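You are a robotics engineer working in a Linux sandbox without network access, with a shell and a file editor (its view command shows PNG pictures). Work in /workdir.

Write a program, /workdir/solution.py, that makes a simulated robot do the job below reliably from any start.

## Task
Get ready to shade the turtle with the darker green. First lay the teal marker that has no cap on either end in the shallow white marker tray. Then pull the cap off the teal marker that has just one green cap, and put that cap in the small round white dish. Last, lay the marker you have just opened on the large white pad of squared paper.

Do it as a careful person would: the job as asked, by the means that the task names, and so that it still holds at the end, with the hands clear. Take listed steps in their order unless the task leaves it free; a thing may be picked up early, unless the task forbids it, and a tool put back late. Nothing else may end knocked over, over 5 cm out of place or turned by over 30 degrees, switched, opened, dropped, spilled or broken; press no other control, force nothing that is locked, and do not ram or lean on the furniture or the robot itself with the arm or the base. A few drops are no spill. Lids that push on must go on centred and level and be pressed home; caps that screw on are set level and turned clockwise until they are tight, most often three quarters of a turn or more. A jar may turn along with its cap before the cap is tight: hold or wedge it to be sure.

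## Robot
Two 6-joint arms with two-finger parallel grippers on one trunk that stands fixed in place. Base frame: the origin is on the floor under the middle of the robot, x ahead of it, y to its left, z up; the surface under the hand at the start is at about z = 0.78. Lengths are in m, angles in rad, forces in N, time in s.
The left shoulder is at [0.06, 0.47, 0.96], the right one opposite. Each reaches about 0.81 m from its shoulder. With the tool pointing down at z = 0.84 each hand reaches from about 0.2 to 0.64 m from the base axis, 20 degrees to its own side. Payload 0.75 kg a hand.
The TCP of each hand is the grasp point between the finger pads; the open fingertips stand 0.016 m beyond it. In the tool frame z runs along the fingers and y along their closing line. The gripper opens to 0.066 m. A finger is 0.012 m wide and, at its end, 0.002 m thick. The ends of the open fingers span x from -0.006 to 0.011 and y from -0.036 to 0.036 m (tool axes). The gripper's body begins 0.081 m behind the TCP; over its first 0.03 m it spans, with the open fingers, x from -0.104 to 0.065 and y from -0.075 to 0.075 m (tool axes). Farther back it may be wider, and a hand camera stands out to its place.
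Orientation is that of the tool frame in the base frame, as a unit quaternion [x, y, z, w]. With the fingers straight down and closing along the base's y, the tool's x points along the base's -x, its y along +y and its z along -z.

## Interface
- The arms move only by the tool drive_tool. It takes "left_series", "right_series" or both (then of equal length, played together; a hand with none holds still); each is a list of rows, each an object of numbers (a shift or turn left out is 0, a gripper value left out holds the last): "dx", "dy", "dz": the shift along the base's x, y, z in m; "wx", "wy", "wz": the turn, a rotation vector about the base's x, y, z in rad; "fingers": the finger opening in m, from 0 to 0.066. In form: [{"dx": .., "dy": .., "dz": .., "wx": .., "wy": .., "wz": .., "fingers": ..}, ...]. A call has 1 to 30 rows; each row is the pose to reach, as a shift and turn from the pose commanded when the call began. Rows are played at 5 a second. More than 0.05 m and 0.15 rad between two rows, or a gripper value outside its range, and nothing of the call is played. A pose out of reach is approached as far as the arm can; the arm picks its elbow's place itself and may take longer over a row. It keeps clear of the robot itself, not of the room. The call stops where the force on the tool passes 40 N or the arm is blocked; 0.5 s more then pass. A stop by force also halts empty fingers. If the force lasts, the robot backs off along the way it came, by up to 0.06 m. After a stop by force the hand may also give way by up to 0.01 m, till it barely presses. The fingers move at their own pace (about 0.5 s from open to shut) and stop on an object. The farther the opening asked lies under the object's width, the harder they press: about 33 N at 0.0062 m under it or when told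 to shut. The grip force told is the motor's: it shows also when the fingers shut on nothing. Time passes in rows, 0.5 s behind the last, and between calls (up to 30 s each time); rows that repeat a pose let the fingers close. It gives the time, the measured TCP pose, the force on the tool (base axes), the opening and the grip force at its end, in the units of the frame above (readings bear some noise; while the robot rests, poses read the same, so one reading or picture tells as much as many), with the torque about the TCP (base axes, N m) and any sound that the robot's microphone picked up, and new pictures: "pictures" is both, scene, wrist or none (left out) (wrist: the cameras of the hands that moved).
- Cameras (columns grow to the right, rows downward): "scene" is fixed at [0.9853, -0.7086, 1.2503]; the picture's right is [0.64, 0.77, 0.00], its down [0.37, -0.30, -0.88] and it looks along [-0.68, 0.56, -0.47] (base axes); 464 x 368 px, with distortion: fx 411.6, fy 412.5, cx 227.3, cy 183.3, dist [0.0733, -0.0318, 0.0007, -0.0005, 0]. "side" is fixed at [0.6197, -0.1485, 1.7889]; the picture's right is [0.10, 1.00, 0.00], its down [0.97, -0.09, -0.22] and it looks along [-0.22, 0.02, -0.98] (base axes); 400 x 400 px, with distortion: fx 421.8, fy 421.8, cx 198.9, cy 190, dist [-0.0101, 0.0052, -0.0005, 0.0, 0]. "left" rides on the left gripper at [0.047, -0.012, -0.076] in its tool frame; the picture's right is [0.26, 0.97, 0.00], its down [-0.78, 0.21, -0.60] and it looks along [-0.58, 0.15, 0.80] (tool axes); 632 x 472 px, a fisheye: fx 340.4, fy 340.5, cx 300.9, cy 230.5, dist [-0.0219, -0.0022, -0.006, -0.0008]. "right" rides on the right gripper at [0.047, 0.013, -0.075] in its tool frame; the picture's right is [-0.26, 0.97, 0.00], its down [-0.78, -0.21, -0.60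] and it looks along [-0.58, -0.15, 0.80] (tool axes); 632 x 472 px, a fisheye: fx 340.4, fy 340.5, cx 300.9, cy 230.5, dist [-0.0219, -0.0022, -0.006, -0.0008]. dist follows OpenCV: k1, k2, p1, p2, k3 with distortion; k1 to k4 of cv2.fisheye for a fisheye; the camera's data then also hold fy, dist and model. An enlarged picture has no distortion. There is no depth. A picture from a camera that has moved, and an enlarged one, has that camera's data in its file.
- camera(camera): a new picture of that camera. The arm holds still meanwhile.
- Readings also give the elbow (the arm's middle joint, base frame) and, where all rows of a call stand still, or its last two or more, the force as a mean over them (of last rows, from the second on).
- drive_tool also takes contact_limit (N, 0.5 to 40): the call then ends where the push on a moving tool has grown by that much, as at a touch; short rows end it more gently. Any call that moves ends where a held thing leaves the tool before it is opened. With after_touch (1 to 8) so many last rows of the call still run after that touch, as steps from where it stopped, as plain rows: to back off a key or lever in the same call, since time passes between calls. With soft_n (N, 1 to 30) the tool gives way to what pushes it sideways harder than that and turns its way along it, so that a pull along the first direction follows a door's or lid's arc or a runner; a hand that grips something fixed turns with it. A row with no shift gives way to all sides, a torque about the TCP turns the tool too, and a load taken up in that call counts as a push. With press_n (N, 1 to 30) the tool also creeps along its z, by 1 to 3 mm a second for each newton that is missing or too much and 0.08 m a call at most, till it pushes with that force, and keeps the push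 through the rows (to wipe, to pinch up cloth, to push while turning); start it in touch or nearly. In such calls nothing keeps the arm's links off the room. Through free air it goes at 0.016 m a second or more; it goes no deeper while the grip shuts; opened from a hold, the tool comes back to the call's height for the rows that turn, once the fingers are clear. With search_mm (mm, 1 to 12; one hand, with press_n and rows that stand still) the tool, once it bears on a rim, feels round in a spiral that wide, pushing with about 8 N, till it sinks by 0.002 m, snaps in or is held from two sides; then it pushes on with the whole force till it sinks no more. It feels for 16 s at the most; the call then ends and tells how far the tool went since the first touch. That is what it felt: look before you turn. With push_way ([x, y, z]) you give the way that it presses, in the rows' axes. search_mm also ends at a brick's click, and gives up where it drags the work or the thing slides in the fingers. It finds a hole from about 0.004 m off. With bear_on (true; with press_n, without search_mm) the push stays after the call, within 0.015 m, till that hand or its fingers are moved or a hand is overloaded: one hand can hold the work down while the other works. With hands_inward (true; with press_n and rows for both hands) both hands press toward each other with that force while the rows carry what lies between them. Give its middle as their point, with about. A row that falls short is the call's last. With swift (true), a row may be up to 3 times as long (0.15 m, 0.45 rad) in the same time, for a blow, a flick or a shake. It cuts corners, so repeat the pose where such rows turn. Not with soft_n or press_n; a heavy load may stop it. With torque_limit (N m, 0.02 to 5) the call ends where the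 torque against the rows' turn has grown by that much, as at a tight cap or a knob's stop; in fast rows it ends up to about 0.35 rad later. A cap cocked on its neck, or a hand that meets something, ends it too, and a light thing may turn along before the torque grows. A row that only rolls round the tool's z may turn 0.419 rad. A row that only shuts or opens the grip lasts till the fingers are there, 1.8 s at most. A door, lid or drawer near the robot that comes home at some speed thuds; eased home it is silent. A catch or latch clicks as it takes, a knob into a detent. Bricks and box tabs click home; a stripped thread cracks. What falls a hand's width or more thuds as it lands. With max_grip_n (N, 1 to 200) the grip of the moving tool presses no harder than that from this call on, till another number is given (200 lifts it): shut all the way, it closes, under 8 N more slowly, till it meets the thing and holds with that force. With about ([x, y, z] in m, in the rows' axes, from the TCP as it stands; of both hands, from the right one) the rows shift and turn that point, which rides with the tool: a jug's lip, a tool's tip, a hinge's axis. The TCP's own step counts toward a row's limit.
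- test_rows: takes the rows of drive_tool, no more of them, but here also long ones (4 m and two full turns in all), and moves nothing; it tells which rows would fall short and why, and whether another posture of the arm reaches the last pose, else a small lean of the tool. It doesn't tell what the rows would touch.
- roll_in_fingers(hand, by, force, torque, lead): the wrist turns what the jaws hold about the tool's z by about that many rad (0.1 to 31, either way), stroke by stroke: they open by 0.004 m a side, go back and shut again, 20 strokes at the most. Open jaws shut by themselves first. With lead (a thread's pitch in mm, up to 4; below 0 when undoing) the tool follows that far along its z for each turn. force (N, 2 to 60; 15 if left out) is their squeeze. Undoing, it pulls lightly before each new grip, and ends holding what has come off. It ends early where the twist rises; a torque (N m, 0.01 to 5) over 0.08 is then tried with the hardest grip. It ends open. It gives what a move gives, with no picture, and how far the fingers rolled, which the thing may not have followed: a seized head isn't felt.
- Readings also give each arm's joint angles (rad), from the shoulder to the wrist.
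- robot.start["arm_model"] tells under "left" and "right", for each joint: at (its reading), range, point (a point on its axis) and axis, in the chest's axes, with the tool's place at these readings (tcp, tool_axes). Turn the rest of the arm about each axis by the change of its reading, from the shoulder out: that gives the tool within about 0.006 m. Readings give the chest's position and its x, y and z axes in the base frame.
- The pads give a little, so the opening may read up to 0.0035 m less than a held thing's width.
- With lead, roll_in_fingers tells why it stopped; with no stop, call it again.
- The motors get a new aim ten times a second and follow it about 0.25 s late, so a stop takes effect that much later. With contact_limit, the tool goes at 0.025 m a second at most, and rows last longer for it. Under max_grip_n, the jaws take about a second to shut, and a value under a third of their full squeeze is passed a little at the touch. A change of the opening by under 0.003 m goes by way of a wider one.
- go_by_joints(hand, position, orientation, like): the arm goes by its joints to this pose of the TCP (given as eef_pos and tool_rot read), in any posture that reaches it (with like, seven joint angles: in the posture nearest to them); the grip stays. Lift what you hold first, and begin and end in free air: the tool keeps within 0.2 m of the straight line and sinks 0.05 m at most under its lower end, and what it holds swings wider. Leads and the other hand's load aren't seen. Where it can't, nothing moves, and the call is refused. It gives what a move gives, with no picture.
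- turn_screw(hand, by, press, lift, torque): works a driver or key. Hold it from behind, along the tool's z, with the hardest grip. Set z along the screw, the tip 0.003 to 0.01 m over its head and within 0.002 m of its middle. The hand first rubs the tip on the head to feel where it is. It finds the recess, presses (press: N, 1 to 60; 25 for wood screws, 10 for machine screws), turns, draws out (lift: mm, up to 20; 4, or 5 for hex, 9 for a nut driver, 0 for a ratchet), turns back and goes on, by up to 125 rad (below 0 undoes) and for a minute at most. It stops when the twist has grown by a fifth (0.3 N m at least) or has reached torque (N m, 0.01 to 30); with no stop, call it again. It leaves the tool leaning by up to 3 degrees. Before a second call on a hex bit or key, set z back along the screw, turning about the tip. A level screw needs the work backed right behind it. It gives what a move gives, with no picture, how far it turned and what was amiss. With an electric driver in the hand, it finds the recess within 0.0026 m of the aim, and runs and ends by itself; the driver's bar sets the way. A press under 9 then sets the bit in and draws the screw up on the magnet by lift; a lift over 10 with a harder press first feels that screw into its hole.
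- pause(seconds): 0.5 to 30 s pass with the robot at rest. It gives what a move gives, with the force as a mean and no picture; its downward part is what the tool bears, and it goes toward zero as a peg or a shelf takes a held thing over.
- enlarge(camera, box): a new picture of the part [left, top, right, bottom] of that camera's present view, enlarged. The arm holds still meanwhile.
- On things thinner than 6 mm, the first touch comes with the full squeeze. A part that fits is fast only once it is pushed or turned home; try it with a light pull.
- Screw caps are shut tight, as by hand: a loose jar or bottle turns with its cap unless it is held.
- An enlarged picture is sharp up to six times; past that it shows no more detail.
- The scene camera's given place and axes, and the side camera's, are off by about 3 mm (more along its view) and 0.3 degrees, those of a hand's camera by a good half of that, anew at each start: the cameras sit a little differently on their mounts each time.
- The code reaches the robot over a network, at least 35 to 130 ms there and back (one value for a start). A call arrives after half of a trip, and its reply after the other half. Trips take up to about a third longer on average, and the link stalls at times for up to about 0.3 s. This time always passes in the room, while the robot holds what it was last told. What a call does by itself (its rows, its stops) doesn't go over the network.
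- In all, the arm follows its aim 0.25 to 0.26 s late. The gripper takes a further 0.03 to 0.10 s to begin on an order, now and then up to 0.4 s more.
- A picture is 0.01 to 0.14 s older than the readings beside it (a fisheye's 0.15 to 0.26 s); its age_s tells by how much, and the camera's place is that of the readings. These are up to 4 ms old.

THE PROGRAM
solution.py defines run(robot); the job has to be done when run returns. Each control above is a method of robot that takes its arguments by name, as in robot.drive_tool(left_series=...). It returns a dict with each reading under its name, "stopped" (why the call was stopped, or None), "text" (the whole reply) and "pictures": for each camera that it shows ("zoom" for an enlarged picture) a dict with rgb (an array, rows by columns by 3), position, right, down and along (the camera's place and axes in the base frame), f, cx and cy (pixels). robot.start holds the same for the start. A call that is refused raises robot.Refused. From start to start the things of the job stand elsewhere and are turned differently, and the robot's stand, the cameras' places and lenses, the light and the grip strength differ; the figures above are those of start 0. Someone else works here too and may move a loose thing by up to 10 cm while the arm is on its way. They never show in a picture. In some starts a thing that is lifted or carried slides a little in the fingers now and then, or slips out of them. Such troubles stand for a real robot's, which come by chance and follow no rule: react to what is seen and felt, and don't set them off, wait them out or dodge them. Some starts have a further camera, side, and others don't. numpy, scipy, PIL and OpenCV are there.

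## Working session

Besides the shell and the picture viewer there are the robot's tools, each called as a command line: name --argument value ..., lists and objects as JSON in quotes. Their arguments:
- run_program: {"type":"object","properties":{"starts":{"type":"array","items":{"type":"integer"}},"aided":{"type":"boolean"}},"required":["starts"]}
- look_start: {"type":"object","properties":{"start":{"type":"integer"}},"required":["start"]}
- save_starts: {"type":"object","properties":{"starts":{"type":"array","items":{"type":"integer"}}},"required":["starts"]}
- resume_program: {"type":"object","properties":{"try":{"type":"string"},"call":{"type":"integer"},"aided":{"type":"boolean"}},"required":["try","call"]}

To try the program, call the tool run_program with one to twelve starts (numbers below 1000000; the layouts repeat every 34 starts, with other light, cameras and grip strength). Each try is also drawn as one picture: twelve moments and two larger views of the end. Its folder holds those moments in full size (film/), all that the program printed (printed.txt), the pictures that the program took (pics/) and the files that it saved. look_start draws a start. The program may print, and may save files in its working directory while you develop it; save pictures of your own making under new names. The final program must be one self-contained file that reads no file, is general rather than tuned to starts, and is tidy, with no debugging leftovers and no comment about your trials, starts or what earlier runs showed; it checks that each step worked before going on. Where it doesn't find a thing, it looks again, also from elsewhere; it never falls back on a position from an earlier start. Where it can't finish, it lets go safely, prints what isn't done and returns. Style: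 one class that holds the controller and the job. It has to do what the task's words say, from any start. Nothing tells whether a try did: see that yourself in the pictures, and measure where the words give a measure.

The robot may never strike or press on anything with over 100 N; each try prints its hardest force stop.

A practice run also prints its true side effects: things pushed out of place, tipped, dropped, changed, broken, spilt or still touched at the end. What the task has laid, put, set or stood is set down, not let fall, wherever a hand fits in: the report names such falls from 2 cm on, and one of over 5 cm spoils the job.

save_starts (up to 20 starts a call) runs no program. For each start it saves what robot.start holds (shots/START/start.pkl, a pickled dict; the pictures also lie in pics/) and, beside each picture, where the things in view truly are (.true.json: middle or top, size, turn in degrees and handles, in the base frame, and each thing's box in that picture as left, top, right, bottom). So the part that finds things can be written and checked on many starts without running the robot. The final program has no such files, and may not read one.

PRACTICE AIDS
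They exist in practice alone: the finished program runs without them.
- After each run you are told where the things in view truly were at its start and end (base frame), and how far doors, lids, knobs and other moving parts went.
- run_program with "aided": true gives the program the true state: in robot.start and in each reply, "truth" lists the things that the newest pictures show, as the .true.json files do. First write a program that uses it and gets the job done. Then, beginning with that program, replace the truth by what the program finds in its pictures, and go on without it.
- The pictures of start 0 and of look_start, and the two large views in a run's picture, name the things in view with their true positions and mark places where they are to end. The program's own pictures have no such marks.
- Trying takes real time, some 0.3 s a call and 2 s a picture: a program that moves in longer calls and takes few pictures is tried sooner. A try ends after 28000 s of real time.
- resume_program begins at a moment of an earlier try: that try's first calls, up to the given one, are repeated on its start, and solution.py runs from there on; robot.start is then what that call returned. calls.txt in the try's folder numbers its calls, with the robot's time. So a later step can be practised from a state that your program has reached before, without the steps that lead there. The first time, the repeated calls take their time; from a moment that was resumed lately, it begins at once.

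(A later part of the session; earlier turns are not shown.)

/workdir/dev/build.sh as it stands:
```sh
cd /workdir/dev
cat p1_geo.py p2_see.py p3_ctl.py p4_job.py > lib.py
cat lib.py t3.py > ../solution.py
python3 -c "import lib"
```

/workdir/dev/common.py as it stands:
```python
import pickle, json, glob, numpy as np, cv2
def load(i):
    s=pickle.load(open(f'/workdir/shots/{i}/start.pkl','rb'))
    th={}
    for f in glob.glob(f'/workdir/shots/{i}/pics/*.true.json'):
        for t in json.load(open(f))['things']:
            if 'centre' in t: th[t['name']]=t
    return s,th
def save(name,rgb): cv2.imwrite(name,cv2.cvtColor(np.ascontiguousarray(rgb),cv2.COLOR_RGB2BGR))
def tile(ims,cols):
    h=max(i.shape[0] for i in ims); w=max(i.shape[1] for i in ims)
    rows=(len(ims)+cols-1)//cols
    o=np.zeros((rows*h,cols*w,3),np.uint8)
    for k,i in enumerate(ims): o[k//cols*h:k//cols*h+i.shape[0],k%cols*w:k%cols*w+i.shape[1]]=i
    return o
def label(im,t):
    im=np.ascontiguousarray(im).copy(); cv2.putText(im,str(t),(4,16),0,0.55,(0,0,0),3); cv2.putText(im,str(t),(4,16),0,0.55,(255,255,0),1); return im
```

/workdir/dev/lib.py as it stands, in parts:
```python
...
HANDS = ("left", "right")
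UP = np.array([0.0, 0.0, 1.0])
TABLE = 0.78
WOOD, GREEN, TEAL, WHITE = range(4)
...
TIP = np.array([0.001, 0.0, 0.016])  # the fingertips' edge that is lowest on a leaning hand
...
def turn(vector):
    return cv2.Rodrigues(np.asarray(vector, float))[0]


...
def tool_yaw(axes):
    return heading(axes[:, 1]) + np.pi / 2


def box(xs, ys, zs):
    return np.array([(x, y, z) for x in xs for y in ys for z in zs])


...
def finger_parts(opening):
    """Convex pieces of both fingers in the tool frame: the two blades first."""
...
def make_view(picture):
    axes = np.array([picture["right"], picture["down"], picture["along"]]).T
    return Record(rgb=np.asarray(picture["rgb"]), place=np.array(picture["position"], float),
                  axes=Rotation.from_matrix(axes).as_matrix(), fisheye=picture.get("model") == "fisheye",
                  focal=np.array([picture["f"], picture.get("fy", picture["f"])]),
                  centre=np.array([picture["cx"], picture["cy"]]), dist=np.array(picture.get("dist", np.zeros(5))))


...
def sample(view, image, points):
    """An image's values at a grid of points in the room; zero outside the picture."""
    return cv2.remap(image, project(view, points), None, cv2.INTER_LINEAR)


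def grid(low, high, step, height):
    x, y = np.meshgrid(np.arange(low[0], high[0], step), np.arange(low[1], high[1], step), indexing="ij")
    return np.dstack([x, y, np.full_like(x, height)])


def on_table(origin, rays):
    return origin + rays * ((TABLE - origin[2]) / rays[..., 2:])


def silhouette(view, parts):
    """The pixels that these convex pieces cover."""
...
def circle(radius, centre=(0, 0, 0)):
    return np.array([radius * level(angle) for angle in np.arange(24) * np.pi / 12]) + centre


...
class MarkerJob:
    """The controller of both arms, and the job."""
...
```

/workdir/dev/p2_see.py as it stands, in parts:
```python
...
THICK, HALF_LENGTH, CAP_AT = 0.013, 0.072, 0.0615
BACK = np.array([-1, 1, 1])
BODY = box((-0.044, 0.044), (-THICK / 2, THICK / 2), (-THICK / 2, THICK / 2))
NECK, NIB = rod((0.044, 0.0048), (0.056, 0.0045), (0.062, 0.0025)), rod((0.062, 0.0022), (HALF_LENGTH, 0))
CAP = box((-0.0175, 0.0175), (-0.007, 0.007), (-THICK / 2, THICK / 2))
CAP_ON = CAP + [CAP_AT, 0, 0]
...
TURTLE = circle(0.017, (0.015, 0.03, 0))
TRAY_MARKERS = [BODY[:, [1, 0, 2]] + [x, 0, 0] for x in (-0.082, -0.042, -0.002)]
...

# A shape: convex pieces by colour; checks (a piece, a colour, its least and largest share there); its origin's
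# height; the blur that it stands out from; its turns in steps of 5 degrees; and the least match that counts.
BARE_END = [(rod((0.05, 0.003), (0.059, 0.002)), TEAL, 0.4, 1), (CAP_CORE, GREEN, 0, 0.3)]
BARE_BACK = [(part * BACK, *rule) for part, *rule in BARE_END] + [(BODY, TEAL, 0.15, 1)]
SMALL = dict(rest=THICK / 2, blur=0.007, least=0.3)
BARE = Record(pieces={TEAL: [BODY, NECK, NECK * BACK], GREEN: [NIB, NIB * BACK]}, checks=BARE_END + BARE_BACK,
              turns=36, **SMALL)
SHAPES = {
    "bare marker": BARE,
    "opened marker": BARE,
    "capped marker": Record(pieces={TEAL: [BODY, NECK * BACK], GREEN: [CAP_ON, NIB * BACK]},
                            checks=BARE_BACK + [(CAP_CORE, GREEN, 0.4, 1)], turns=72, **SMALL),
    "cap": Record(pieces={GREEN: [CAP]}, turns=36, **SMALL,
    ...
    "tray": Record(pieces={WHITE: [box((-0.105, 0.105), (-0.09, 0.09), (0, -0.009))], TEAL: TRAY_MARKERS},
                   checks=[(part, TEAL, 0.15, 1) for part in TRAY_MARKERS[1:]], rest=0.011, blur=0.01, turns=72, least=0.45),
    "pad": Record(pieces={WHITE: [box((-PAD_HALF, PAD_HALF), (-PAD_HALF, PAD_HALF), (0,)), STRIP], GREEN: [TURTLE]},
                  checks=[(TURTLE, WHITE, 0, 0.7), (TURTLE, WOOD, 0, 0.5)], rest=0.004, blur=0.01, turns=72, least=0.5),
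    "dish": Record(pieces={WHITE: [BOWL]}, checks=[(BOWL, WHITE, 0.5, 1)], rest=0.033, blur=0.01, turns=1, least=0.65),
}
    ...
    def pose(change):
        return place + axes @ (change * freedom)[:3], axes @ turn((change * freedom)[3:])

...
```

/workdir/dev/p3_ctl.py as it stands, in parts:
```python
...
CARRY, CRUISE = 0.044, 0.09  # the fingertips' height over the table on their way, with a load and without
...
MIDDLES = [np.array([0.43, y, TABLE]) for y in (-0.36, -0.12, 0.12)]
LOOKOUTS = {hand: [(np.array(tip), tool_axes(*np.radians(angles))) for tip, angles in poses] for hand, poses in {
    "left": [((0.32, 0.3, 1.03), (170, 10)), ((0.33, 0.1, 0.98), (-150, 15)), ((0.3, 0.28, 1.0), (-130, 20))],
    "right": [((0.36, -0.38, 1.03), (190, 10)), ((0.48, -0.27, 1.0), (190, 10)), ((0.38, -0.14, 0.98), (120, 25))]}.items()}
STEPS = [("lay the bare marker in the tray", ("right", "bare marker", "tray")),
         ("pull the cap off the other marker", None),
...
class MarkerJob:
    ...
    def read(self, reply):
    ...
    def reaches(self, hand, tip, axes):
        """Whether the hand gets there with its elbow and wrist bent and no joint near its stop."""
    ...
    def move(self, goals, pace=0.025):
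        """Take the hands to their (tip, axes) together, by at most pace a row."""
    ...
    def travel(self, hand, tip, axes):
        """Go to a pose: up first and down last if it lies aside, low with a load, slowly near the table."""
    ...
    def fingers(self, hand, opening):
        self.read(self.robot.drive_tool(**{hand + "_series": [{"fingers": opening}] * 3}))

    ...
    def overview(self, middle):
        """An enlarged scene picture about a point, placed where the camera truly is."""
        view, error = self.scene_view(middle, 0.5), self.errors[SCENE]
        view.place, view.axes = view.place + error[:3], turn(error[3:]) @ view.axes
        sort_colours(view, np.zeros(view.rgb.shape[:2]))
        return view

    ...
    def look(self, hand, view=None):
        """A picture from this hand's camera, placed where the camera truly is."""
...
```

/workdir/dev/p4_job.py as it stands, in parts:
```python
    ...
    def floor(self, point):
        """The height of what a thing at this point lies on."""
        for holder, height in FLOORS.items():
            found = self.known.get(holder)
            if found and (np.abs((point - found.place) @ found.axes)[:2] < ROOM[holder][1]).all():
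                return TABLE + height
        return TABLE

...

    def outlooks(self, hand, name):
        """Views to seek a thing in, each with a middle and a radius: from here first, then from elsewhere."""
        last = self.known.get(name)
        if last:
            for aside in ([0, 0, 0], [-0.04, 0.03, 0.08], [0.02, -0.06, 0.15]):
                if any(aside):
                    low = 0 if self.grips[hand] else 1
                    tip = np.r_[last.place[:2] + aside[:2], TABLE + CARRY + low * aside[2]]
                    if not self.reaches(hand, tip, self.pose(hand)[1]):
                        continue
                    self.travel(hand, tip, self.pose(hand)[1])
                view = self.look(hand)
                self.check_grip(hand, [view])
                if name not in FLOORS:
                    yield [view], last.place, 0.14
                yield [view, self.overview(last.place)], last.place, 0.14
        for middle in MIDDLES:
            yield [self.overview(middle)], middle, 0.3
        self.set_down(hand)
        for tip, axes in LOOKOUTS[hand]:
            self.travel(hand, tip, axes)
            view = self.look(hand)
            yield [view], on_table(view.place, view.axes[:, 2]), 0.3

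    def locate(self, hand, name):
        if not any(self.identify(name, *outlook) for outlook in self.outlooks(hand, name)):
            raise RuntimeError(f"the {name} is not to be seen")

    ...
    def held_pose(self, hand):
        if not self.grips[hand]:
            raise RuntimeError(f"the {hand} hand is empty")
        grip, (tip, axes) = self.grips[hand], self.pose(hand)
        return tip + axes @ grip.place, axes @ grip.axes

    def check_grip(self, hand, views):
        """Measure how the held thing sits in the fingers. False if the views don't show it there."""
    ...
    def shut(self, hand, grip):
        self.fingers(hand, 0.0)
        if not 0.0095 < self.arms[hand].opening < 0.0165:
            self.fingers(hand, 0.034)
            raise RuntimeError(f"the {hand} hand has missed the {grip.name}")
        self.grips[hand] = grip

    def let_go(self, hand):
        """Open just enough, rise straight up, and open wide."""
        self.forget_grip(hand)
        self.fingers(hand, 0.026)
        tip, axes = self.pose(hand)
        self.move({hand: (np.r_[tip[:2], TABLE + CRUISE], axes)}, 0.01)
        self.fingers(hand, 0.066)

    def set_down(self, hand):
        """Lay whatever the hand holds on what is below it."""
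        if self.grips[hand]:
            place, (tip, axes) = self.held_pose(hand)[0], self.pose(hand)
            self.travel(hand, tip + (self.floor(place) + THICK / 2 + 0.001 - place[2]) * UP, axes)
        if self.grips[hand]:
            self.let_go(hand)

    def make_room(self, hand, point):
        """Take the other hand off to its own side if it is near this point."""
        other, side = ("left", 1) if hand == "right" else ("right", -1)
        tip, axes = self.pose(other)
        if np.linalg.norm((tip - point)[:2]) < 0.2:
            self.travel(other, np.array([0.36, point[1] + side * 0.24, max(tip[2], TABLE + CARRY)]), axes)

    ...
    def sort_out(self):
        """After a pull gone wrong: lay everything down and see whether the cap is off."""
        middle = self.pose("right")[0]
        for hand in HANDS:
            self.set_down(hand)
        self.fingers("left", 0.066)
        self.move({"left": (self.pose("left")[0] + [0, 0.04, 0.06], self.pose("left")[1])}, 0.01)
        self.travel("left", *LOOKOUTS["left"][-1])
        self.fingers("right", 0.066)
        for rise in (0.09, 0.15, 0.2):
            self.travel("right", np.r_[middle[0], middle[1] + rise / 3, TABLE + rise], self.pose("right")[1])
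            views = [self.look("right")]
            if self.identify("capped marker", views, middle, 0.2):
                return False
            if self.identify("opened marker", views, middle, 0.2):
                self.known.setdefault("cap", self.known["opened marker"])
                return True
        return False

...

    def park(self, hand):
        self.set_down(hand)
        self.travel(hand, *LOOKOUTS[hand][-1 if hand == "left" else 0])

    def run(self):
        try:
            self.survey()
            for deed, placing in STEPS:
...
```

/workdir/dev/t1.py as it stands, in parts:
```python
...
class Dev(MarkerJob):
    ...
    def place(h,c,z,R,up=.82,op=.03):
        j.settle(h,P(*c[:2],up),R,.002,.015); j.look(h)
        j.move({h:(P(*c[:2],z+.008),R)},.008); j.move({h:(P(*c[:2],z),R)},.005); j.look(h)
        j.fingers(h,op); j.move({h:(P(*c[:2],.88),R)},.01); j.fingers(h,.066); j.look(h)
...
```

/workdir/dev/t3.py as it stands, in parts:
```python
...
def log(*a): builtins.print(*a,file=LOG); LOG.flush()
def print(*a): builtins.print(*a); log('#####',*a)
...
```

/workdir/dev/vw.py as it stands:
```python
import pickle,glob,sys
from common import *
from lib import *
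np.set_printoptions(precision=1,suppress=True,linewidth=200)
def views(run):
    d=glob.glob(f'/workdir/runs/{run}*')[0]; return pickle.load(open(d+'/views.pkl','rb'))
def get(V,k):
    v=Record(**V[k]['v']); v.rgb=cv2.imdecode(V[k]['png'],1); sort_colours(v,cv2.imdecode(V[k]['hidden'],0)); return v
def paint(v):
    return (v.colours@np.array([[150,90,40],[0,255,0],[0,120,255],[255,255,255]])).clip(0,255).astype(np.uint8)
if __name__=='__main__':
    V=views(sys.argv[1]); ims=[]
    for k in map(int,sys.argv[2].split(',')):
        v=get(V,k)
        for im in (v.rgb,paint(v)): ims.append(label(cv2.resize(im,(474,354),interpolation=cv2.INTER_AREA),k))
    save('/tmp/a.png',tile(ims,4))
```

```bash
cd /workdir/dev && python3 - <<'EOF'
import re
def sub(f,a,b,n=1):
    s=open(f).read(); assert s.count(a)>=1,(f,a); 
    if n==1: assert s.count(a)==1,(f,a,s.count(a))
    open(f,'w').write(s.replace(a,b))
sub('p2_see.py','BODY = box((-0.044, 0.044), (-THICK / 2, THICK / 2), (-THICK / 2, THICK / 2))','BODY = box((-0.044, 0.044), (-0.0061, 0.0061), (-0.0061, 0.0061))')
sub('p2_see.py','CAP = box((-0.0175, 0.0175), (-0.007, 0.007), (-THICK / 2, THICK / 2))','CAP = box((-0.0175, 0.0175), (-0.0066, 0.0066), (-THICK / 2, THICK / 2))')
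sub('p2_see.py','''# A shape: convex pieces by colour; checks (a piece, a colour, its least and largest share there); its origin's
# height; the blur that it stands out from; its turns in steps of 5 degrees; and the least match that counts.
''','''# A shape: convex pieces by colour; checks (a piece, a colour, its least and largest share there); its origin's
# height; the blur that it stands out from; its turns in steps of 5 degrees; the least match that counts; and
# whether it is too wide for a low hand's camera alone.
''')
sub('p2_see.py','''SMALL = dict(rest=THICK / 2, blur=0.007, least=0.3)
''','''SMALL = dict(rest=THICK / 2, blur=0.007, least=0.3, wide=False)
HOLDER = dict(blur=0.01, least=0.65)
''')
sub('p2_see.py','''                   checks=[(part, TEAL, 0.15, 1) for part in TRAY_MARKERS[1:]], rest=0.011, blur=0.01, turns=72, least=0.45),''',
'''                   checks=[(part, TEAL, 0.15, 1) for part in TRAY_MARKERS[1:]],
                   rest=0.011, turns=72, wide=True, **HOLDER),''')
sub('p2_see.py','''                  checks=[(TURTLE, WHITE, 0, 0.7), (TURTLE, WOOD, 0, 0.5)], rest=0.004, blur=0.01, turns=72, least=0.5),''',
'''                  checks=[(TURTLE, WHITE, 0, 0.7), (TURTLE, WOOD, 0, 0.5)], rest=0.004, turns=72, wide=True, **HOLDER),''')
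sub('p2_see.py','''rest=0.033, blur=0.01, turns=1, least=0.65),''','''rest=0.033, turns=1, wide=False, **HOLDER),''')
sub('p3_ctl.py','''STEPS = [''','''ASIDES = np.array([[-0.07, 0.03, 0.06], [0.06, -0.03, 0.13]])  # steps off a lost thing's place; a load isn't raised
STEPS = [''')
s=open('p4_job.py').read()
a=s.index('    def outlooks'); b=s.index('    def locate')
s=s[:a]+'''    def outlooks(self, hand, name):
        """Views to seek a thing in, each with a middle and a radius: from here first, then from elsewhere."""
        last, axes = self.known.get(name), self.pose(hand)[1]
        for aside in [None, *ASIDES] if last else []:
            if aside is not None:
                step = turn(tool_yaw(axes) * UP) @ aside * [1, 1, not self.grips[hand]]
                tip = np.r_[last.place[:2], TABLE + CARRY] + step
                if not self.reaches(hand, tip, axes):
                    continue
                self.travel(hand, tip, axes)
            view = self.look(hand)
            self.check_grip(hand, [view])
            if not SHAPES[name].wide:
                yield [view], last.place, 0.14
            yield [view, self.overview(last.place)], last.place, 0.14
        for middle in MIDDLES:
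            yield [self.overview(middle)], middle, 0.3
        for tip, axes in LOOKOUTS[hand]:
            self.travel(hand, tip, axes)
            view = self.look(hand)
            yield [view], on_table(view.place, view.axes[:, 2]), 0.3

'''+s[b:]
a=s.index('    def set_down'); b=s.index('    def make_room')
s=s[:a]+'''    def set_down(self, *hands):
        """Lay whatever these hands hold on what is below it, lowering them together."""
        goals = {}
        for hand in hands:
            if self.grips[hand]:
                place, (tip, axes) = self.held_pose(hand)[0], self.pose(hand)
                goals[hand] = tip + (self.floor(place) + THICK / 2 + 0.001 - place[2]) * UP, axes
        if goals:
            self.move(goals, 0.008)
        for hand in goals:
            if self.grips[hand]:
                self.let_go(hand)

'''+s[b:]
open('p4_job.py','w').write(s)
sub('p4_job.py','''        for hand in HANDS:
            self.set_down(hand)
        self.fingers("left", 0.066)''','''        self.set_down(*HANDS)
        self.fingers("left", 0.066)''')
sub('p4_job.py','''        self.grips[hand] = grip

''','''        self.grips[hand], grip.taken = grip, self.pose(hand)

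''')
sub('p4_job.py','''    def park(self, hand):
        self.set_down(hand)
''','''    def park(self, hand):
        """Take the hand out of the way; anything still in it is laid down where it was taken."""
        if self.grips[hand]:
            tip, axes = self.grips[hand].taken
            self.travel(hand, np.r_[tip[:2], TABLE + CARRY], axes)
            self.set_down(hand)
''')
EOF
sh build.sh && echo ok
```

```text
ok
```

run_program --starts '[0,1,2,3]' --aided true

```text
start 0: the program ran to its end; ended at 345 s after 154 calls; force stops 0; side effects: none; picture: runs/009_start0/film.png
truly, at the start (base frame, m): light green marker middle [0.37, -0.135, 0.786], turned 0.0 degrees; marker tray top [0.38, -0.37, 0.782], turned 90.0 degrees; dark green marker middle [0.45, -0.015, 0.787], turned 0.0 degrees; dark green brush tip cap middle [0.45, 0.032, 0.787], turned 0.0 degrees; bead dish top [0.317, 0.202, 0.787], turned -168.0 degrees; grid paper pad middle [0.644, -0.244, 0.782], turned 1.0 degrees; bead dish middle [0.317, 0.202, 0.797], turned -168.0 degrees; sky blue brush tip cap middle [0.316, -0.371, 0.791], turned 89.0 degrees; sky blue marker middle [0.363, -0.372, 0.791], turned 89.0 degrees; marker tray middle [0.38, -0.37, 0.786], turned 90.0 degrees; pink brush tip cap middle [0.318, -0.411, 0.791], turned 90.0 degrees; sky blue fine tip cap middle [0.44, -0.373, 0.791], turned -91.0 degrees; pink marker middle [0.365, -0.411, 0.791], turned 90.0 degrees; yellow brush tip cap middle [0.32, -0.451, 0.791], turned 91.0 degrees; pink fine tip cap middle [0.442, -0.411, 0.791], turned -90.0 degrees; yellow marker middle [0.367, -0.45, 0.791], turned 91.0 degrees
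truly, at the end (base frame, m): light green marker middle [0.359, -0.319, 0.79], turned 90.0 degrees; marker tray top [0.38, -0.37, 0.782], turned 90.0 degrees; dark green marker middle [0.676, -0.265, 0.79], turned -53.0 degrees; dark green brush tip cap middle [0.316, 0.202, 0.794], turned -1.0 degrees; bead dish top [0.317, 0.202, 0.787], turned -168.0 degrees; grid paper pad middle [0.644, -0.244, 0.782], turned 1.0 degrees; bead dish middle [0.317, 0.202, 0.797], turned -168.0 degrees; sky blue marker middle [0.363, -0.372, 0.791], turned 89.0 degrees; pink marker middle [0.365, -0.411, 0.791], turned 90.0 degrees; sky blue brush tip cap middle [0.316, -0.371, 0.791], turned 89.0 degrees; pink brush tip cap middle [0.318, -0.411, 0.791], turned 90.0 degrees; marker tray middle [0.38, -0.37, 0.786], turned 90.0 degrees; yellow marker middle [0.367, -0.45, 0.791], turned 91.0 degrees; sky blue fine tip cap middle [0.44, -0.373, 0.791], turned -91.0 degrees; yellow brush tip cap middle [0.32, -0.451, 0.791], turned 91.0 degrees; pink fine tip cap middle [0.442, -0.411, 0.791], turned -90.0 degrees
truly, parts that move: spray button slides from 0 (shut) to 6 (open) mm: -0 at the start, -0 to -0 on the way, -0 at the end; turtle stamp case lid turns from 0 (shut) to 178 (open) degrees: -0 at the start, -0 to -0 on the way, -0 at the end; square punch lever turns from 0 (shut) to 20 (open) degrees: -0 at the start, -0 to -0 on the way, -0 at the end; square punch ram slides from 0 (shut) to 8 (open) mm: -0 at the start, -0 to -0 on the way, -0 at the end
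The job is done.

start 1: the program ran to its end; ended at 348 s after 152 calls; force stops 0; side effects: none; picture: runs/009_start1/film.png
truly, at the start (base frame, m): light green marker middle [0.37, -0.185, 0.786], turned 0.0 degrees; marker tray top [0.38, -0.42, 0.782], turned 90.0 degrees; dark green marker middle [0.45, -0.065, 0.787], turned 0.0 degrees; dark green brush tip cap middle [0.45, -0.018, 0.787], turned 0.0 degrees; bead dish top [0.427, 0.138, 0.787], turned 90.0 degrees; grid paper pad middle [0.607, -0.286, 0.782], turned 19.0 degrees; bead dish middle [0.427, 0.138, 0.797], turned 90.0 degrees; sky blue marker middle [0.363, -0.422, 0.791], turned 89.0 degrees; sky blue fine tip cap middle [0.44, -0.423, 0.791], turned -91.0 degrees; marker tray middle [0.38, -0.42, 0.786], turned 90.0 degrees; sky blue brush tip cap middle [0.316, -0.421, 0.791], turned 89.0 degrees; pink marker middle [0.365, -0.461, 0.791], turned 90.0 degrees; pink fine tip cap middle [0.442, -0.461, 0.791], turned -90.0 degrees; pink brush tip cap middle [0.318, -0.461, 0.791], turned 90.0 degrees; yellow marker middle [0.367, -0.5, 0.791], turned 91.0 degrees; yellow fine tip cap middle [0.444, -0.499, 0.791], turned -89.0 degrees
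truly, at the end (base frame, m): light green marker middle [0.363, -0.367, 0.79], turned 90.0 degrees; marker tray top [0.38, -0.42, 0.782], turned 90.0 degrees; dark green marker middle [0.644, -0.296, 0.79], turned -34.0 degrees; dark green brush tip cap middle [0.428, 0.135, 0.794], turned 1.0 degrees; bead dish top [0.427, 0.138, 0.787], turned 90.0 degrees; grid paper pad middle [0.608, -0.286, 0.782], turned 19.0 degrees; sky blue marker middle [0.363, -0.422, 0.791], turned 89.0 degrees; sky blue brush tip cap middle [0.316, -0.421, 0.791], turned 89.0 degrees; marker tray middle [0.38, -0.42, 0.786], turned 90.0 degrees; pink marker middle [0.365, -0.461, 0.791], turned 90.0 degrees; sky blue fine tip cap middle [0.44, -0.423, 0.791], turned -91.0 degrees; pink brush tip cap middle [0.318, -0.461, 0.791], turned 90.0 degrees; pink fine tip cap middle [0.442, -0.461, 0.791], turned -90.0 degrees; yellow marker middle [0.367, -0.5, 0.791], turned 91.0 degrees; yellow brush tip cap middle [0.32, -0.501, 0.791], turned 91.0 degrees; bead dish middle [0.427, 0.138, 0.797], turned 90.0 degrees
truly, parts that move: spray button slides from 0 (shut) to 6 (open) mm: -0 at the start, -0 to -0 on the way, -0 at the end; turtle stamp case lid turns from 0 (shut) to 178 (open) degrees: -0 at the start, -0 to -0 on the way, -0 at the end; square punch lever turns from 0 (shut) to 20 (open) degrees: -0 at the start, -0 to -0 on the way, -0 at the end
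The job is done.

start 2: the program ran to its end; ended at 80 s after 32 calls; force stops 0; side effects: none; picture: runs/009_start2/film.png
truly, at the start (base frame, m): light green marker middle [0.32, -0.235, 0.786], turned 0.0 degrees; marker tray top [0.33, -0.47, 0.782], turned 90.0 degrees; dark green marker middle [0.4, -0.115, 0.787], turned 0.0 degrees; dark green brush tip cap middle [0.4, -0.068, 0.787], turned 0.0 degrees; bead dish top [0.257, 0.011, 0.787], turned -6.0 degrees; grid paper pad middle [0.533, -0.29, 0.782], turned -92.0 degrees; spray button middle [0.53, 0.325, 0.892], slid to -0.0 (shut 0.0, open 0.006); gift box lid middle [0.525, 0.49, 0.816], turned -84.0 degrees; gift box middle [0.525, 0.49, 0.8], turned -84.0 degrees; stamp cleaner spray middle [0.53, 0.325, 0.83], turned -90.0 degrees; sky blue marker middle [0.313, -0.472, 0.791], turned 89.0 degrees; sky blue brush tip cap middle [0.266, -0.471, 0.791], turned 89.0 degrees; sky blue fine tip cap middle [0.39, -0.473, 0.791], turned -91.0 degrees; marker tray middle [0.33, -0.47, 0.786], turned 90.0 degrees; pink marker middle [0.315, -0.511, 0.791], turned 90.0 degrees; pink brush tip cap middle [0.268, -0.511, 0.791], turned 90.0 degrees
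truly, at the end (base frame, m): light green marker middle [0.32, -0.235, 0.786], turned 0.0 degrees; marker tray top [0.33, -0.47, 0.782], turned 90.0 degrees; dark green marker middle [0.4, -0.115, 0.787], turned 0.0 degrees; dark green brush tip cap middle [0.4, -0.068, 0.787], turned 0.0 degrees; bead dish top [0.257, 0.011, 0.787], turned -6.0 degrees; grid paper pad middle [0.533, -0.29, 0.782], turned -92.0 degrees; spray button middle [0.53, 0.325, 0.892], slid to -0.0 (shut 0.0, open 0.006); sky blue fine tip cap middle [0.39, -0.473, 0.791], turned -91.0 degrees; sky blue marker middle [0.313, -0.472, 0.791], turned 89.0 degrees; marker tray middle [0.33, -0.47, 0.786], turned 90.0 degrees; pink fine tip cap middle [0.392, -0.511, 0.791], turned -90.0 degrees; sky blue brush tip cap middle [0.266, -0.471, 0.791], turned 89.0 degrees; pink marker middle [0.315, -0.511, 0.791], turned 90.0 degrees; stamp cleaner spray middle [0.53, 0.325, 0.83], turned -90.0 degrees; pink brush tip cap middle [0.268, -0.511, 0.791], turned 90.0 degrees; yellow fine tip cap middle [0.394, -0.549, 0.791], turned -89.0 degrees
truly, parts that move: spray button slides from 0 (shut) to 6 (open) mm: -0 at the start, -0 to -0 on the way, -0 at the end
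Giving up: the dish is not to be seen.
Not done: lay the bare marker in the tray; pull the cap off the other marker; put the cap in the dish; lay the opened marker on the pad.

start 3: the program ran to its end; ended at 353 s after 153 calls; force stops 0; side effects: none; picture: runs/009_start3/film.png
truly, at the start (base frame, m): light green marker middle [0.37, -0.185, 0.786], turned 0.0 degrees; marker tray top [0.38, -0.42, 0.782], turned 90.0 degrees; dark green marker middle [0.45, -0.065, 0.787], turned 0.0 degrees; dark green brush tip cap middle [0.45, -0.018, 0.787], turned 0.0 degrees; bead dish top [0.299, 0.025, 0.787], turned -101.0 degrees; grid paper pad middle [0.612, -0.31, 0.782], turned -97.0 degrees; bead dish middle [0.299, 0.025, 0.797], turned -101.0 degrees; sky blue marker middle [0.363, -0.422, 0.791], turned 89.0 degrees; sky blue brush tip cap middle [0.316, -0.421, 0.791], turned 89.0 degrees; marker tray middle [0.38, -0.42, 0.786], turned 90.0 degrees; pink marker middle [0.365, -0.461, 0.791], turned 90.0 degrees; sky blue fine tip cap middle [0.44, -0.423, 0.791], turned -91.0 degrees; pink brush tip cap middle [0.318, -0.461, 0.791], turned 90.0 degrees; pink fine tip cap middle [0.442, -0.461, 0.791], turned -90.0 degrees; yellow marker middle [0.367, -0.5, 0.791], turned 91.0 degrees; yellow brush tip cap middle [0.32, -0.501, 0.791], turned 91.0 degrees
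truly, at the end (base frame, m): light green marker middle [0.362, -0.365, 0.79], turned 90.0 degrees; marker tray top [0.38, -0.42, 0.782], turned 90.0 degrees; dark green marker middle [0.586, -0.339, 0.79], turned -151.0 degrees; dark green brush tip cap middle [0.3, 0.024, 0.794], turned 1.0 degrees; bead dish top [0.299, 0.025, 0.787], turned -101.0 degrees; grid paper pad middle [0.611, -0.311, 0.782], turned -97.0 degrees; sky blue marker middle [0.363, -0.422, 0.791], turned 89.0 degrees; sky blue brush tip cap middle [0.316, -0.421, 0.791], turned 89.0 degrees; marker tray middle [0.38, -0.42, 0.786], turned 90.0 degrees; pink marker middle [0.365, -0.461, 0.791], turned 90.0 degrees; sky blue fine tip cap middle [0.44, -0.423, 0.791], turned -91.0 degrees; pink brush tip cap middle [0.318, -0.461, 0.791], turned 90.0 degrees; pink fine tip cap middle [0.442, -0.461, 0.791], turned -90.0 degrees; yellow marker middle [0.367, -0.5, 0.791], turned 91.0 degrees; yellow brush tip cap middle [0.32, -0.501, 0.791], turned 91.0 degrees; yellow fine tip cap middle [0.444, -0.499, 0.791], turned -89.0 degrees
truly, parts that move: spray button slides from 0 (shut) to 6 (open) mm: -0 at the start, -0 to -0 on the way, -0 at the end; turtle stamp case lid turns from 0 (shut) to 178 (open) degrees: -0 at the start, -0 to -0 on the way, -0 at the end; square punch ram slides from 0 (shut) to 8 (open) mm: -0 at the start, -0 to -0 on the way, -0 at the end
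The job is done.
```

```bash
cd /workdir/dev; grep -v "   move" ../runs/009_start2/log.txt | cut -c1-200 | head -70; tail -1 ../runs/009_start*/log.txt; python3 vw.py 009_start2 0,2,4,5,6,7
```

```text
look 0 left call 6 [ 318.2  307.2 1030.9] [197.0, 0.44, 4.0] off [ 0.7  0.1 -0.3 -2.6  1.9 -2.1] loc [ 0.1 -0.   0.1]
look 1 right call 8 [ 361.5 -384.  1033.4] [270.0, 0.38, 7.25] off [ 1.2 -0.3 -0.2 -3.2  0.9  3.6] loc [-0.1  0.1  0.1]
look 2 left call 11 [334.4 103.9 980.3] [195.0, 0.36, 3.77] off [ 0.7  0.1 -0.5 -2.5  1.9 -2. ] loc [ 0.3 -0.2  0.2]
look 3 right call 13 [ 479.8 -267.7  997.3] [289.0, 0.47, 2.72] off [ 1.6 -0.1 -0.3 -3.1  0.8  4. ] loc [ 0.3 -0.2 -0.3]
look 4 left call 16 [298.3 280.1 998.9] [342.0, 0.32, 1.11] off [ 0.8  0.1 -0.5 -2.6  1.9 -1.8] loc [-0.3  0.  -0.2]
look 5 right call 18 [ 380.1 -141.9  980.1] [200.0, 0.4, 7.41] off [ 1.4 -0.1 -0.3 -3.4  0.8  3.9] loc [ 0.5 -0.1 -0.6]
      cand [ 526.3 -274.   791. ] 88 m0.78 s0.67 no checked
      cand [ 326.  -472.6  791. ] 90 m0.84 s0.47 likely checked
      cand [ 540.5 -289.2  791. ] -2 m0.65 s0.68 no checked
      cand [ 524.7 -325.4  791. ] 89 m0.32 s0.81 no checked
      cand [ 327.6 -472.7  791. ] 90 m0.86 s0.48 likely checked
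      cand [ 327.3 -472.9  791. ] 89 m0.85 s0.48 likely checked
      cand [ 327.1 -472.9  791. ] 89 m0.86 s0.48 likely checked
      cand [ 327.5 -472.6  791. ] 90 m0.86 s0.48 likely checked
  identify tray [5] 0.3 6.6s NOT FOUND
      cand [ 526.2 -276.2  791. ] 88 m0.63 s0.87 no checked
      cand [ 540.1 -290.7  791. ] -2 m0.53 s0.97 no checked
      cand [ 528.4 -330.1  791. ] 89 m0.31 s0.88 no checked
      cand [ 782.1 -346.3  791. ] 178 m0.41 s0.95 no checked
      cand [ 782.9 -302.8  791. ] -2 m0.33 s1.01 no checked
      cand [ 614.1 -293.5  791. ] -3 m0.22 s0.97 no checked
      cand [ 528.4 -208.4  791. ] -91 m0.26 s0.81 no checked
      cand [ 584.4 -587.8  791. ] -180 m0.64 s0.58 no checked
  identify tray [3] 0.3 7.3s NOT FOUND
      cand [ 326.6 -475.   791. ] 90 m0.86 s0.78 likely checked
  identify tray [1] 0.3 5.4s FOUND m0.86 s0.78 ERR [-3.4 -5.   5. ] true yaw 90.0 tilt 0
      cand [ 529.4 -290.6  784. ] -92 m0.87 s0.67 likely checked
  identify pad [5] 0.3 5.2s FOUND m0.87 s0.67 ERR [-3.6 -0.6  2. ] true yaw -92.0 tilt 0
      cand [502.6 179.9 813. ] 0 m0.70 s0.30 likely ?
      cand [508.2 164.4 813. ] 0 m0.37 s0.37 no checked
      cand [510.4 147.2 813. ] 0 m0.26 s0.45 no checked
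  identify dish [4] 0.3 0.3s NOT FOUND
      cand [503.4 200.3 813. ] 0 m0.47 s0.87 no checked
      cand [504.8 168.  813. ] 0 m0.47 s0.84 no checked
      cand [253.   13.9 813. ] 0 m0.96 s0.40 likely checked
      cand [504.4 164.5 813. ] 0 m0.45 s0.84 no checked
      cand [543.7 311.9 813. ] 0 m0.22 s1.00 no checked
      cand [504.4 165.  813. ] 0 m0.46 s0.84 no checked
      cand [501.1 337.  813. ] 0 m0.19 s1.00 no checked
      cand [503.  203.9 813. ] 0 m0.45 s0.88 no checked
  identify dish [2] 0.3 0.5s NOT FOUND
      cand [502.7 216.3 813. ] 0 m0.47 s0.82 no checked
      cand [505.3 183.1 813. ] 0 m0.41 s0.68 no checked
      cand [669.6 413.6 813. ] 0 m0.28 s0.94 no checked
      cand [752.  414.9 813. ] 0 m0.32 s1.00 no checked
      cand [544.5 351.7 813. ] 0 m0.21 s1.00 no checked
      cand [541.3 313.1 813. ] 0 m0.21 s1.00 no checked
      cand [502.3 220.5 813. ] 0 m0.44 s0.84 no checked
      cand [600.3 303.4 813. ] 0 m0.15 s0.99 no checked
  identify dish [0] 0.3 0.3s NOT FOUND
      cand [ 396.5 -394.7  813. ] 0 m0.28 s0.87 no checked
      cand [ 602.6 -253.7  813. ] 0 m0.39 s0.99 no checked
      cand [ 518.8 -251.2  813. ] 0 m0.28 s1.00 no checked
      cand [ 360.9 -457.1  813. ] 0 m0.34 s0.89 no checked
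      cand [ 564.8 -435.7  813. ] 0 m0.30 s0.99 no checked
      cand [ 375.5 -165.2  813. ] 0 m0.23 s0.94 no checked
      cand [ 603.4 -264.8  813. ] 0 m0.34 s1.00 no checked
      cand [ 368.2 -194.   813. ] 0 m0.18 s0.94 no checked
  identify dish [6] 0.3 0.3s NOT FOUND
      cand [ 376.  -164.1  813. ] 0 m0.23 s0.95 no checked
      cand [ 484.5 -188.4  813. ] 0 m0.07 s1.00 no checked
      cand [ 518.8 -249.8  813. ] 0 m0.28 s1.00 no checked
      cand [ 523.7 -142.7  813. ] 0 m0.23 s1.00 no checked
      cand [ 395.9 -110.7  813. ] 0 m0.17 s0.94 no checked
      cand [462.9 -24.2 813. ] 0 m0.24 s0.98 no checked
      cand [ 379.9 -152.5  813. ] 0 m0.21 s0.94 no checked
      cand [ 399.3 -392.6  813. ] 0 m0.28 s0.87 no checked
  identify dish [7] 0.3 0.3s NOT FOUND
      cand [550.3 209.5 813. ] 0 m0.37 s0.91 no checked
      cand [534.4 304.1 813. ] 0 m0.20 s0.96 no checkedtail: option used in invalid context -- 1
```

View /tmp/a.png

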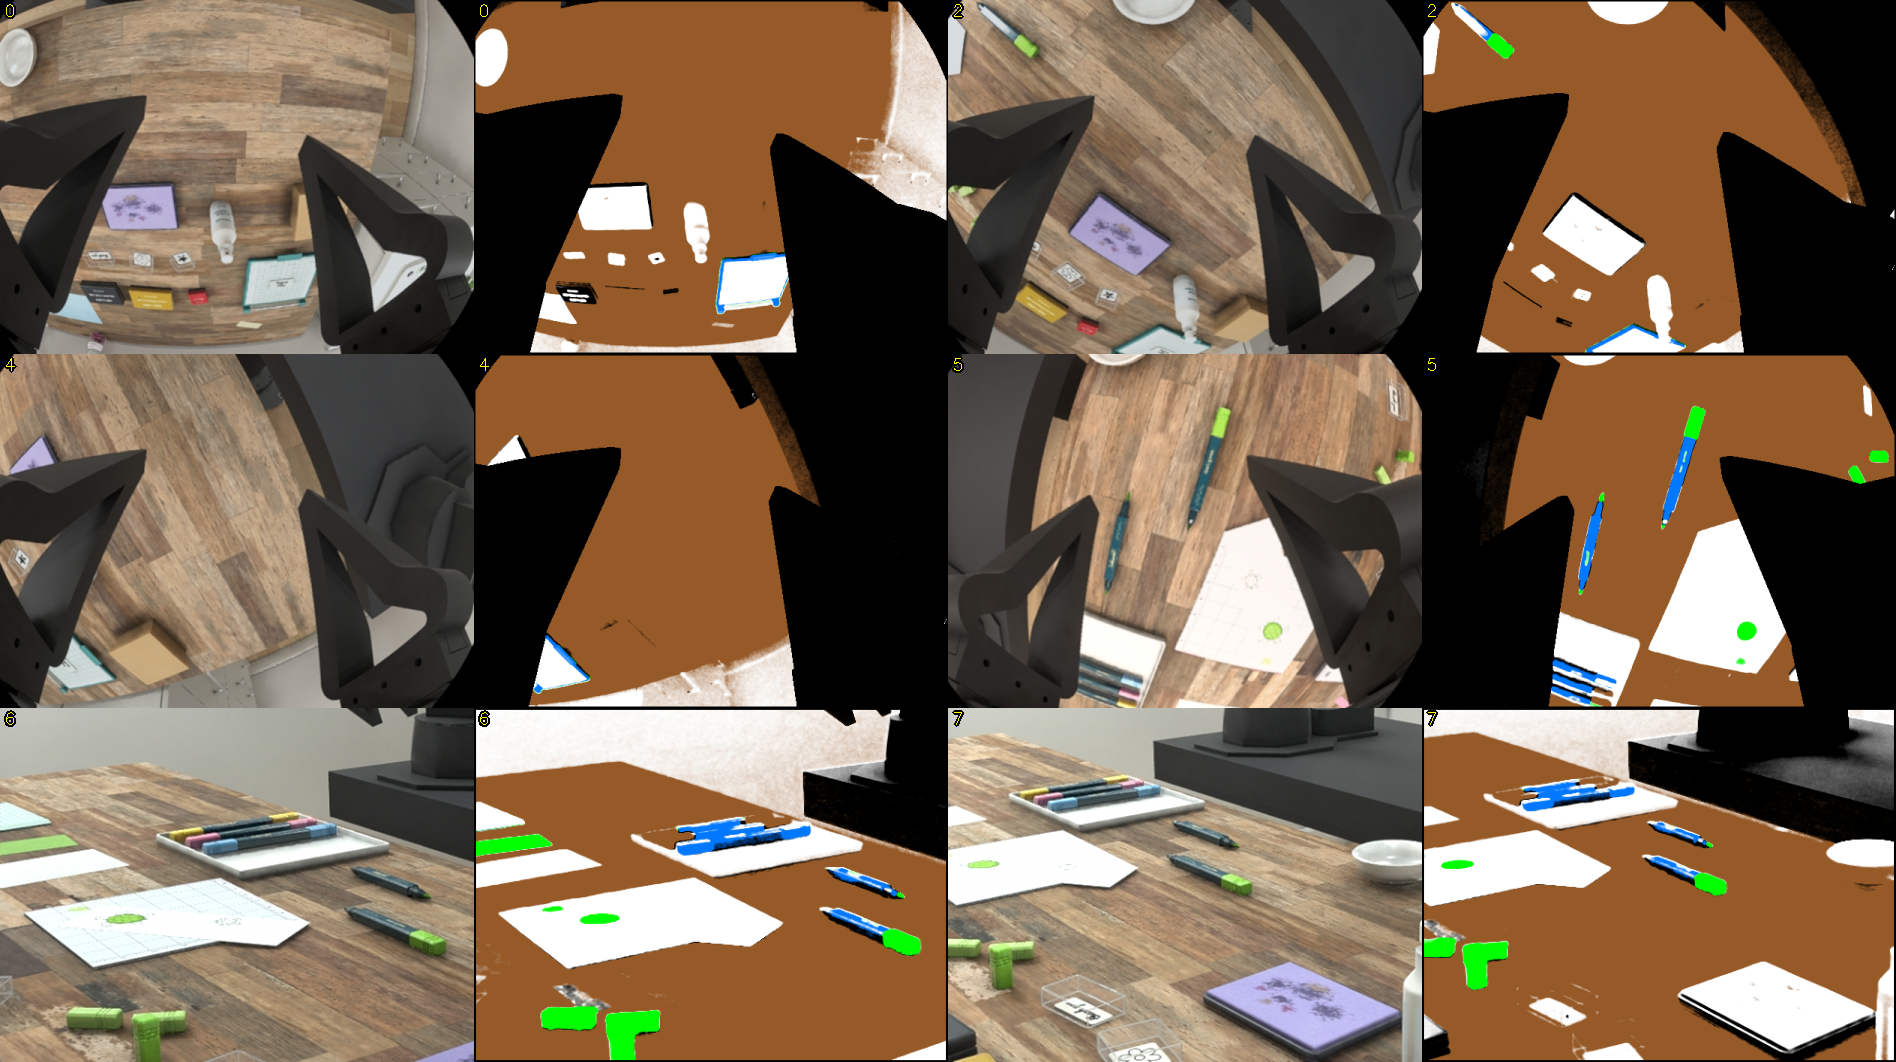

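View /workdir/runs/009_start0/film.png

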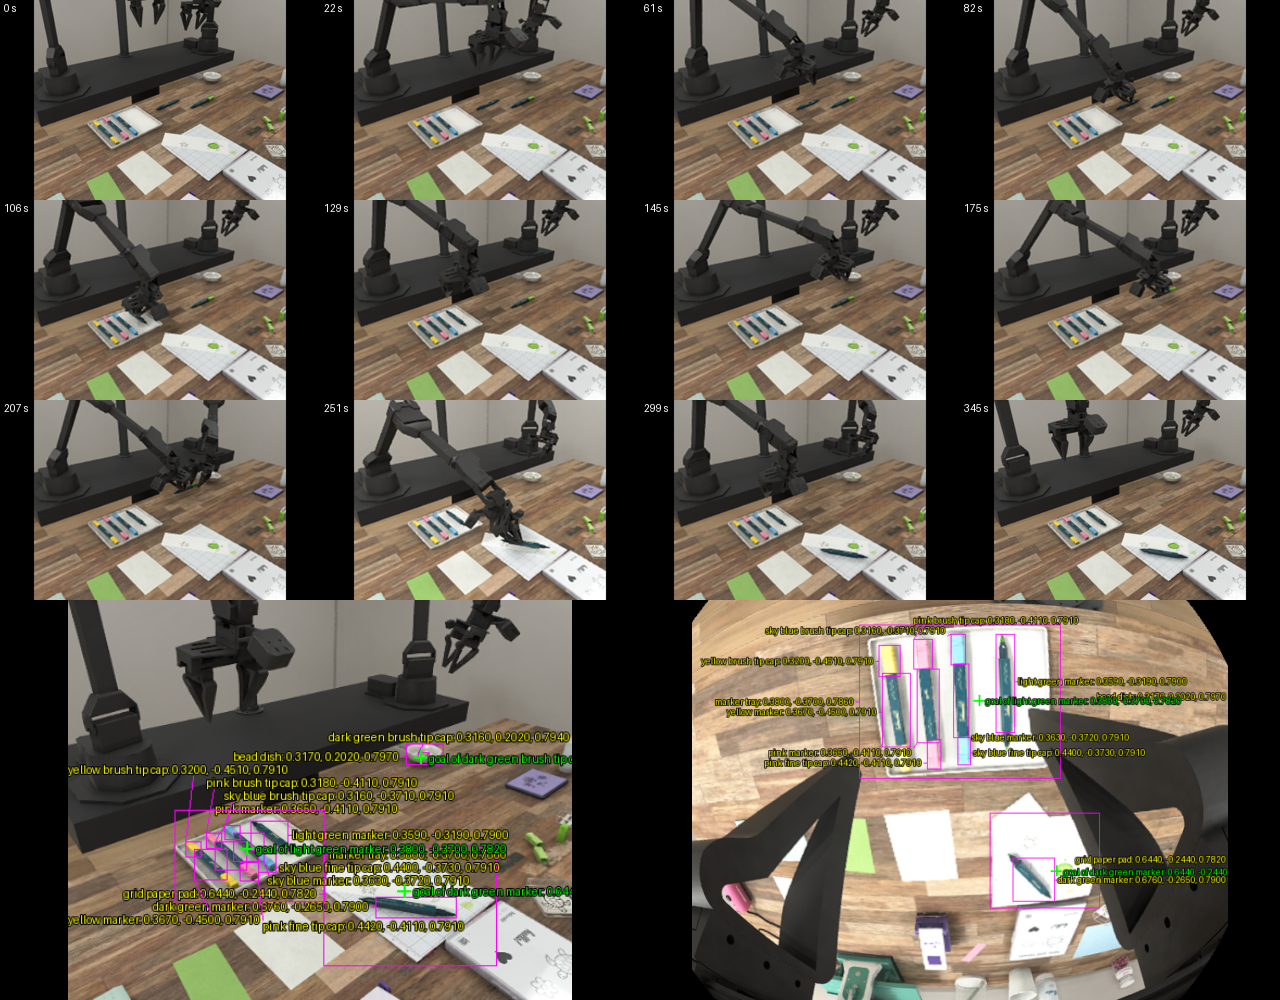

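```bash
cd /workdir/dev && cat > cov.py <<'EOF'
from vw import *
import lib, itertools
s,th=load(0)
class R: start=s
J=MarkerJob(R)
def cam(hand,tip,axes):
    v=make_view(s['pictures'][hand]); a=J.arms[hand]
    p,A=a.rot.T@(v.place-a.place),a.rot.T@v.axes
    tcp=tip-axes@TIP; v.place,v.axes=tcp+axes@p,axes@A
    hid=cv2.dilate(silhouette(v,[tcp+q@axes.T for q in finger_parts(.066)]),np.ones((7,7)))
    r,c=np.indices(hid.shape); v.free=((hid==0)&(np.hypot(c-v.centre[0],r-v.centre[1])<1.03*v.focal[0])).astype(np.float32)
    return v
P=grid((.1,-.8),(.9,.6),.005,TABLE+.02)
def seen(v,rad):
    k=np.zeros((2*rad+1,)*2,np.float32); cv2.circle(k,(rad,rad),rad,1,-1)
    m=sample(v,v.free,P)*(np.linalg.norm(P-v.place,axis=2)<.5)
    return cv2.filter2D(m,-1,k/k.sum())
def show(L,name):
    ims=[]
    for hand in HANDS:
        o=np.max([seen(cam(hand,*l),9) for l in L[hand]],axis=0)
        im=np.dstack([(o>.55)*120+(o>.9)*135]*3).astype(np.uint8); im=cv2.resize(im,None,fx=3,fy=3,interpolation=0)
        for i in range(34):
            for n,col in (('bead dish',(255,0,0)),('marker tray',(0,0,255)),('grid paper pad',(0,200,0)),('light green marker',(0,200,200)),('dark green marker',(200,0,200))):
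                t=TH[i].get(n)
                if t: cv2.circle(im,(int((t['centre'][1]+.8)*600),int((t['centre'][0]-.1)*600)),3,col,-1)
        ims.append(im)
    save(name,tile(ims,2))
TH=[load(i)[1] for i in range(34)]
if __name__=='__main__':
    show(LOOKOUTS,'/tmp/a.png')
    V=views('009_start2')
    for k,(x,y) in ((0,(187,262)),(0,(25,75)),(2,(220,315)),(2,(260,12)),(7,(470,385)),(7,(580,200)),(5,(360,330)),(5,(160,390))):
        v=get(V,k); sc=v.rgb.shape[1]/632; p=np.log(v.rgb[int(y*sc)-2:int(y*sc)+3,int(x*sc)-2:int(x*sc)+3].reshape(-1,3).mean(0)+8)
        w=np.median(np.log(v.rgb[v.colours[...,0]>.9]+8.),axis=0); d=p-w; print(k,x,y,'red %.2f blue %.2f light %.2f'%(d[0]-d[1],d[2]-d[1],d[1]))
EOF
python3 cov.py
```

```text
0 187 262 red -0.10 blue 0.41 light 0.25
0 25 75 red -0.15 blue 0.17 light 0.41
2 220 315 red -0.11 blue 0.43 light 0.21
2 260 12 red -0.17 blue 0.18 light 0.48
7 470 385 red -0.12 blue 0.43 light 0.26
7 580 200 red -0.17 blue 0.17 light 0.44
5 360 330 red -0.19 blue 0.22 light 0.53
5 160 390 red -0.14 blue 0.17 light -0.97
```

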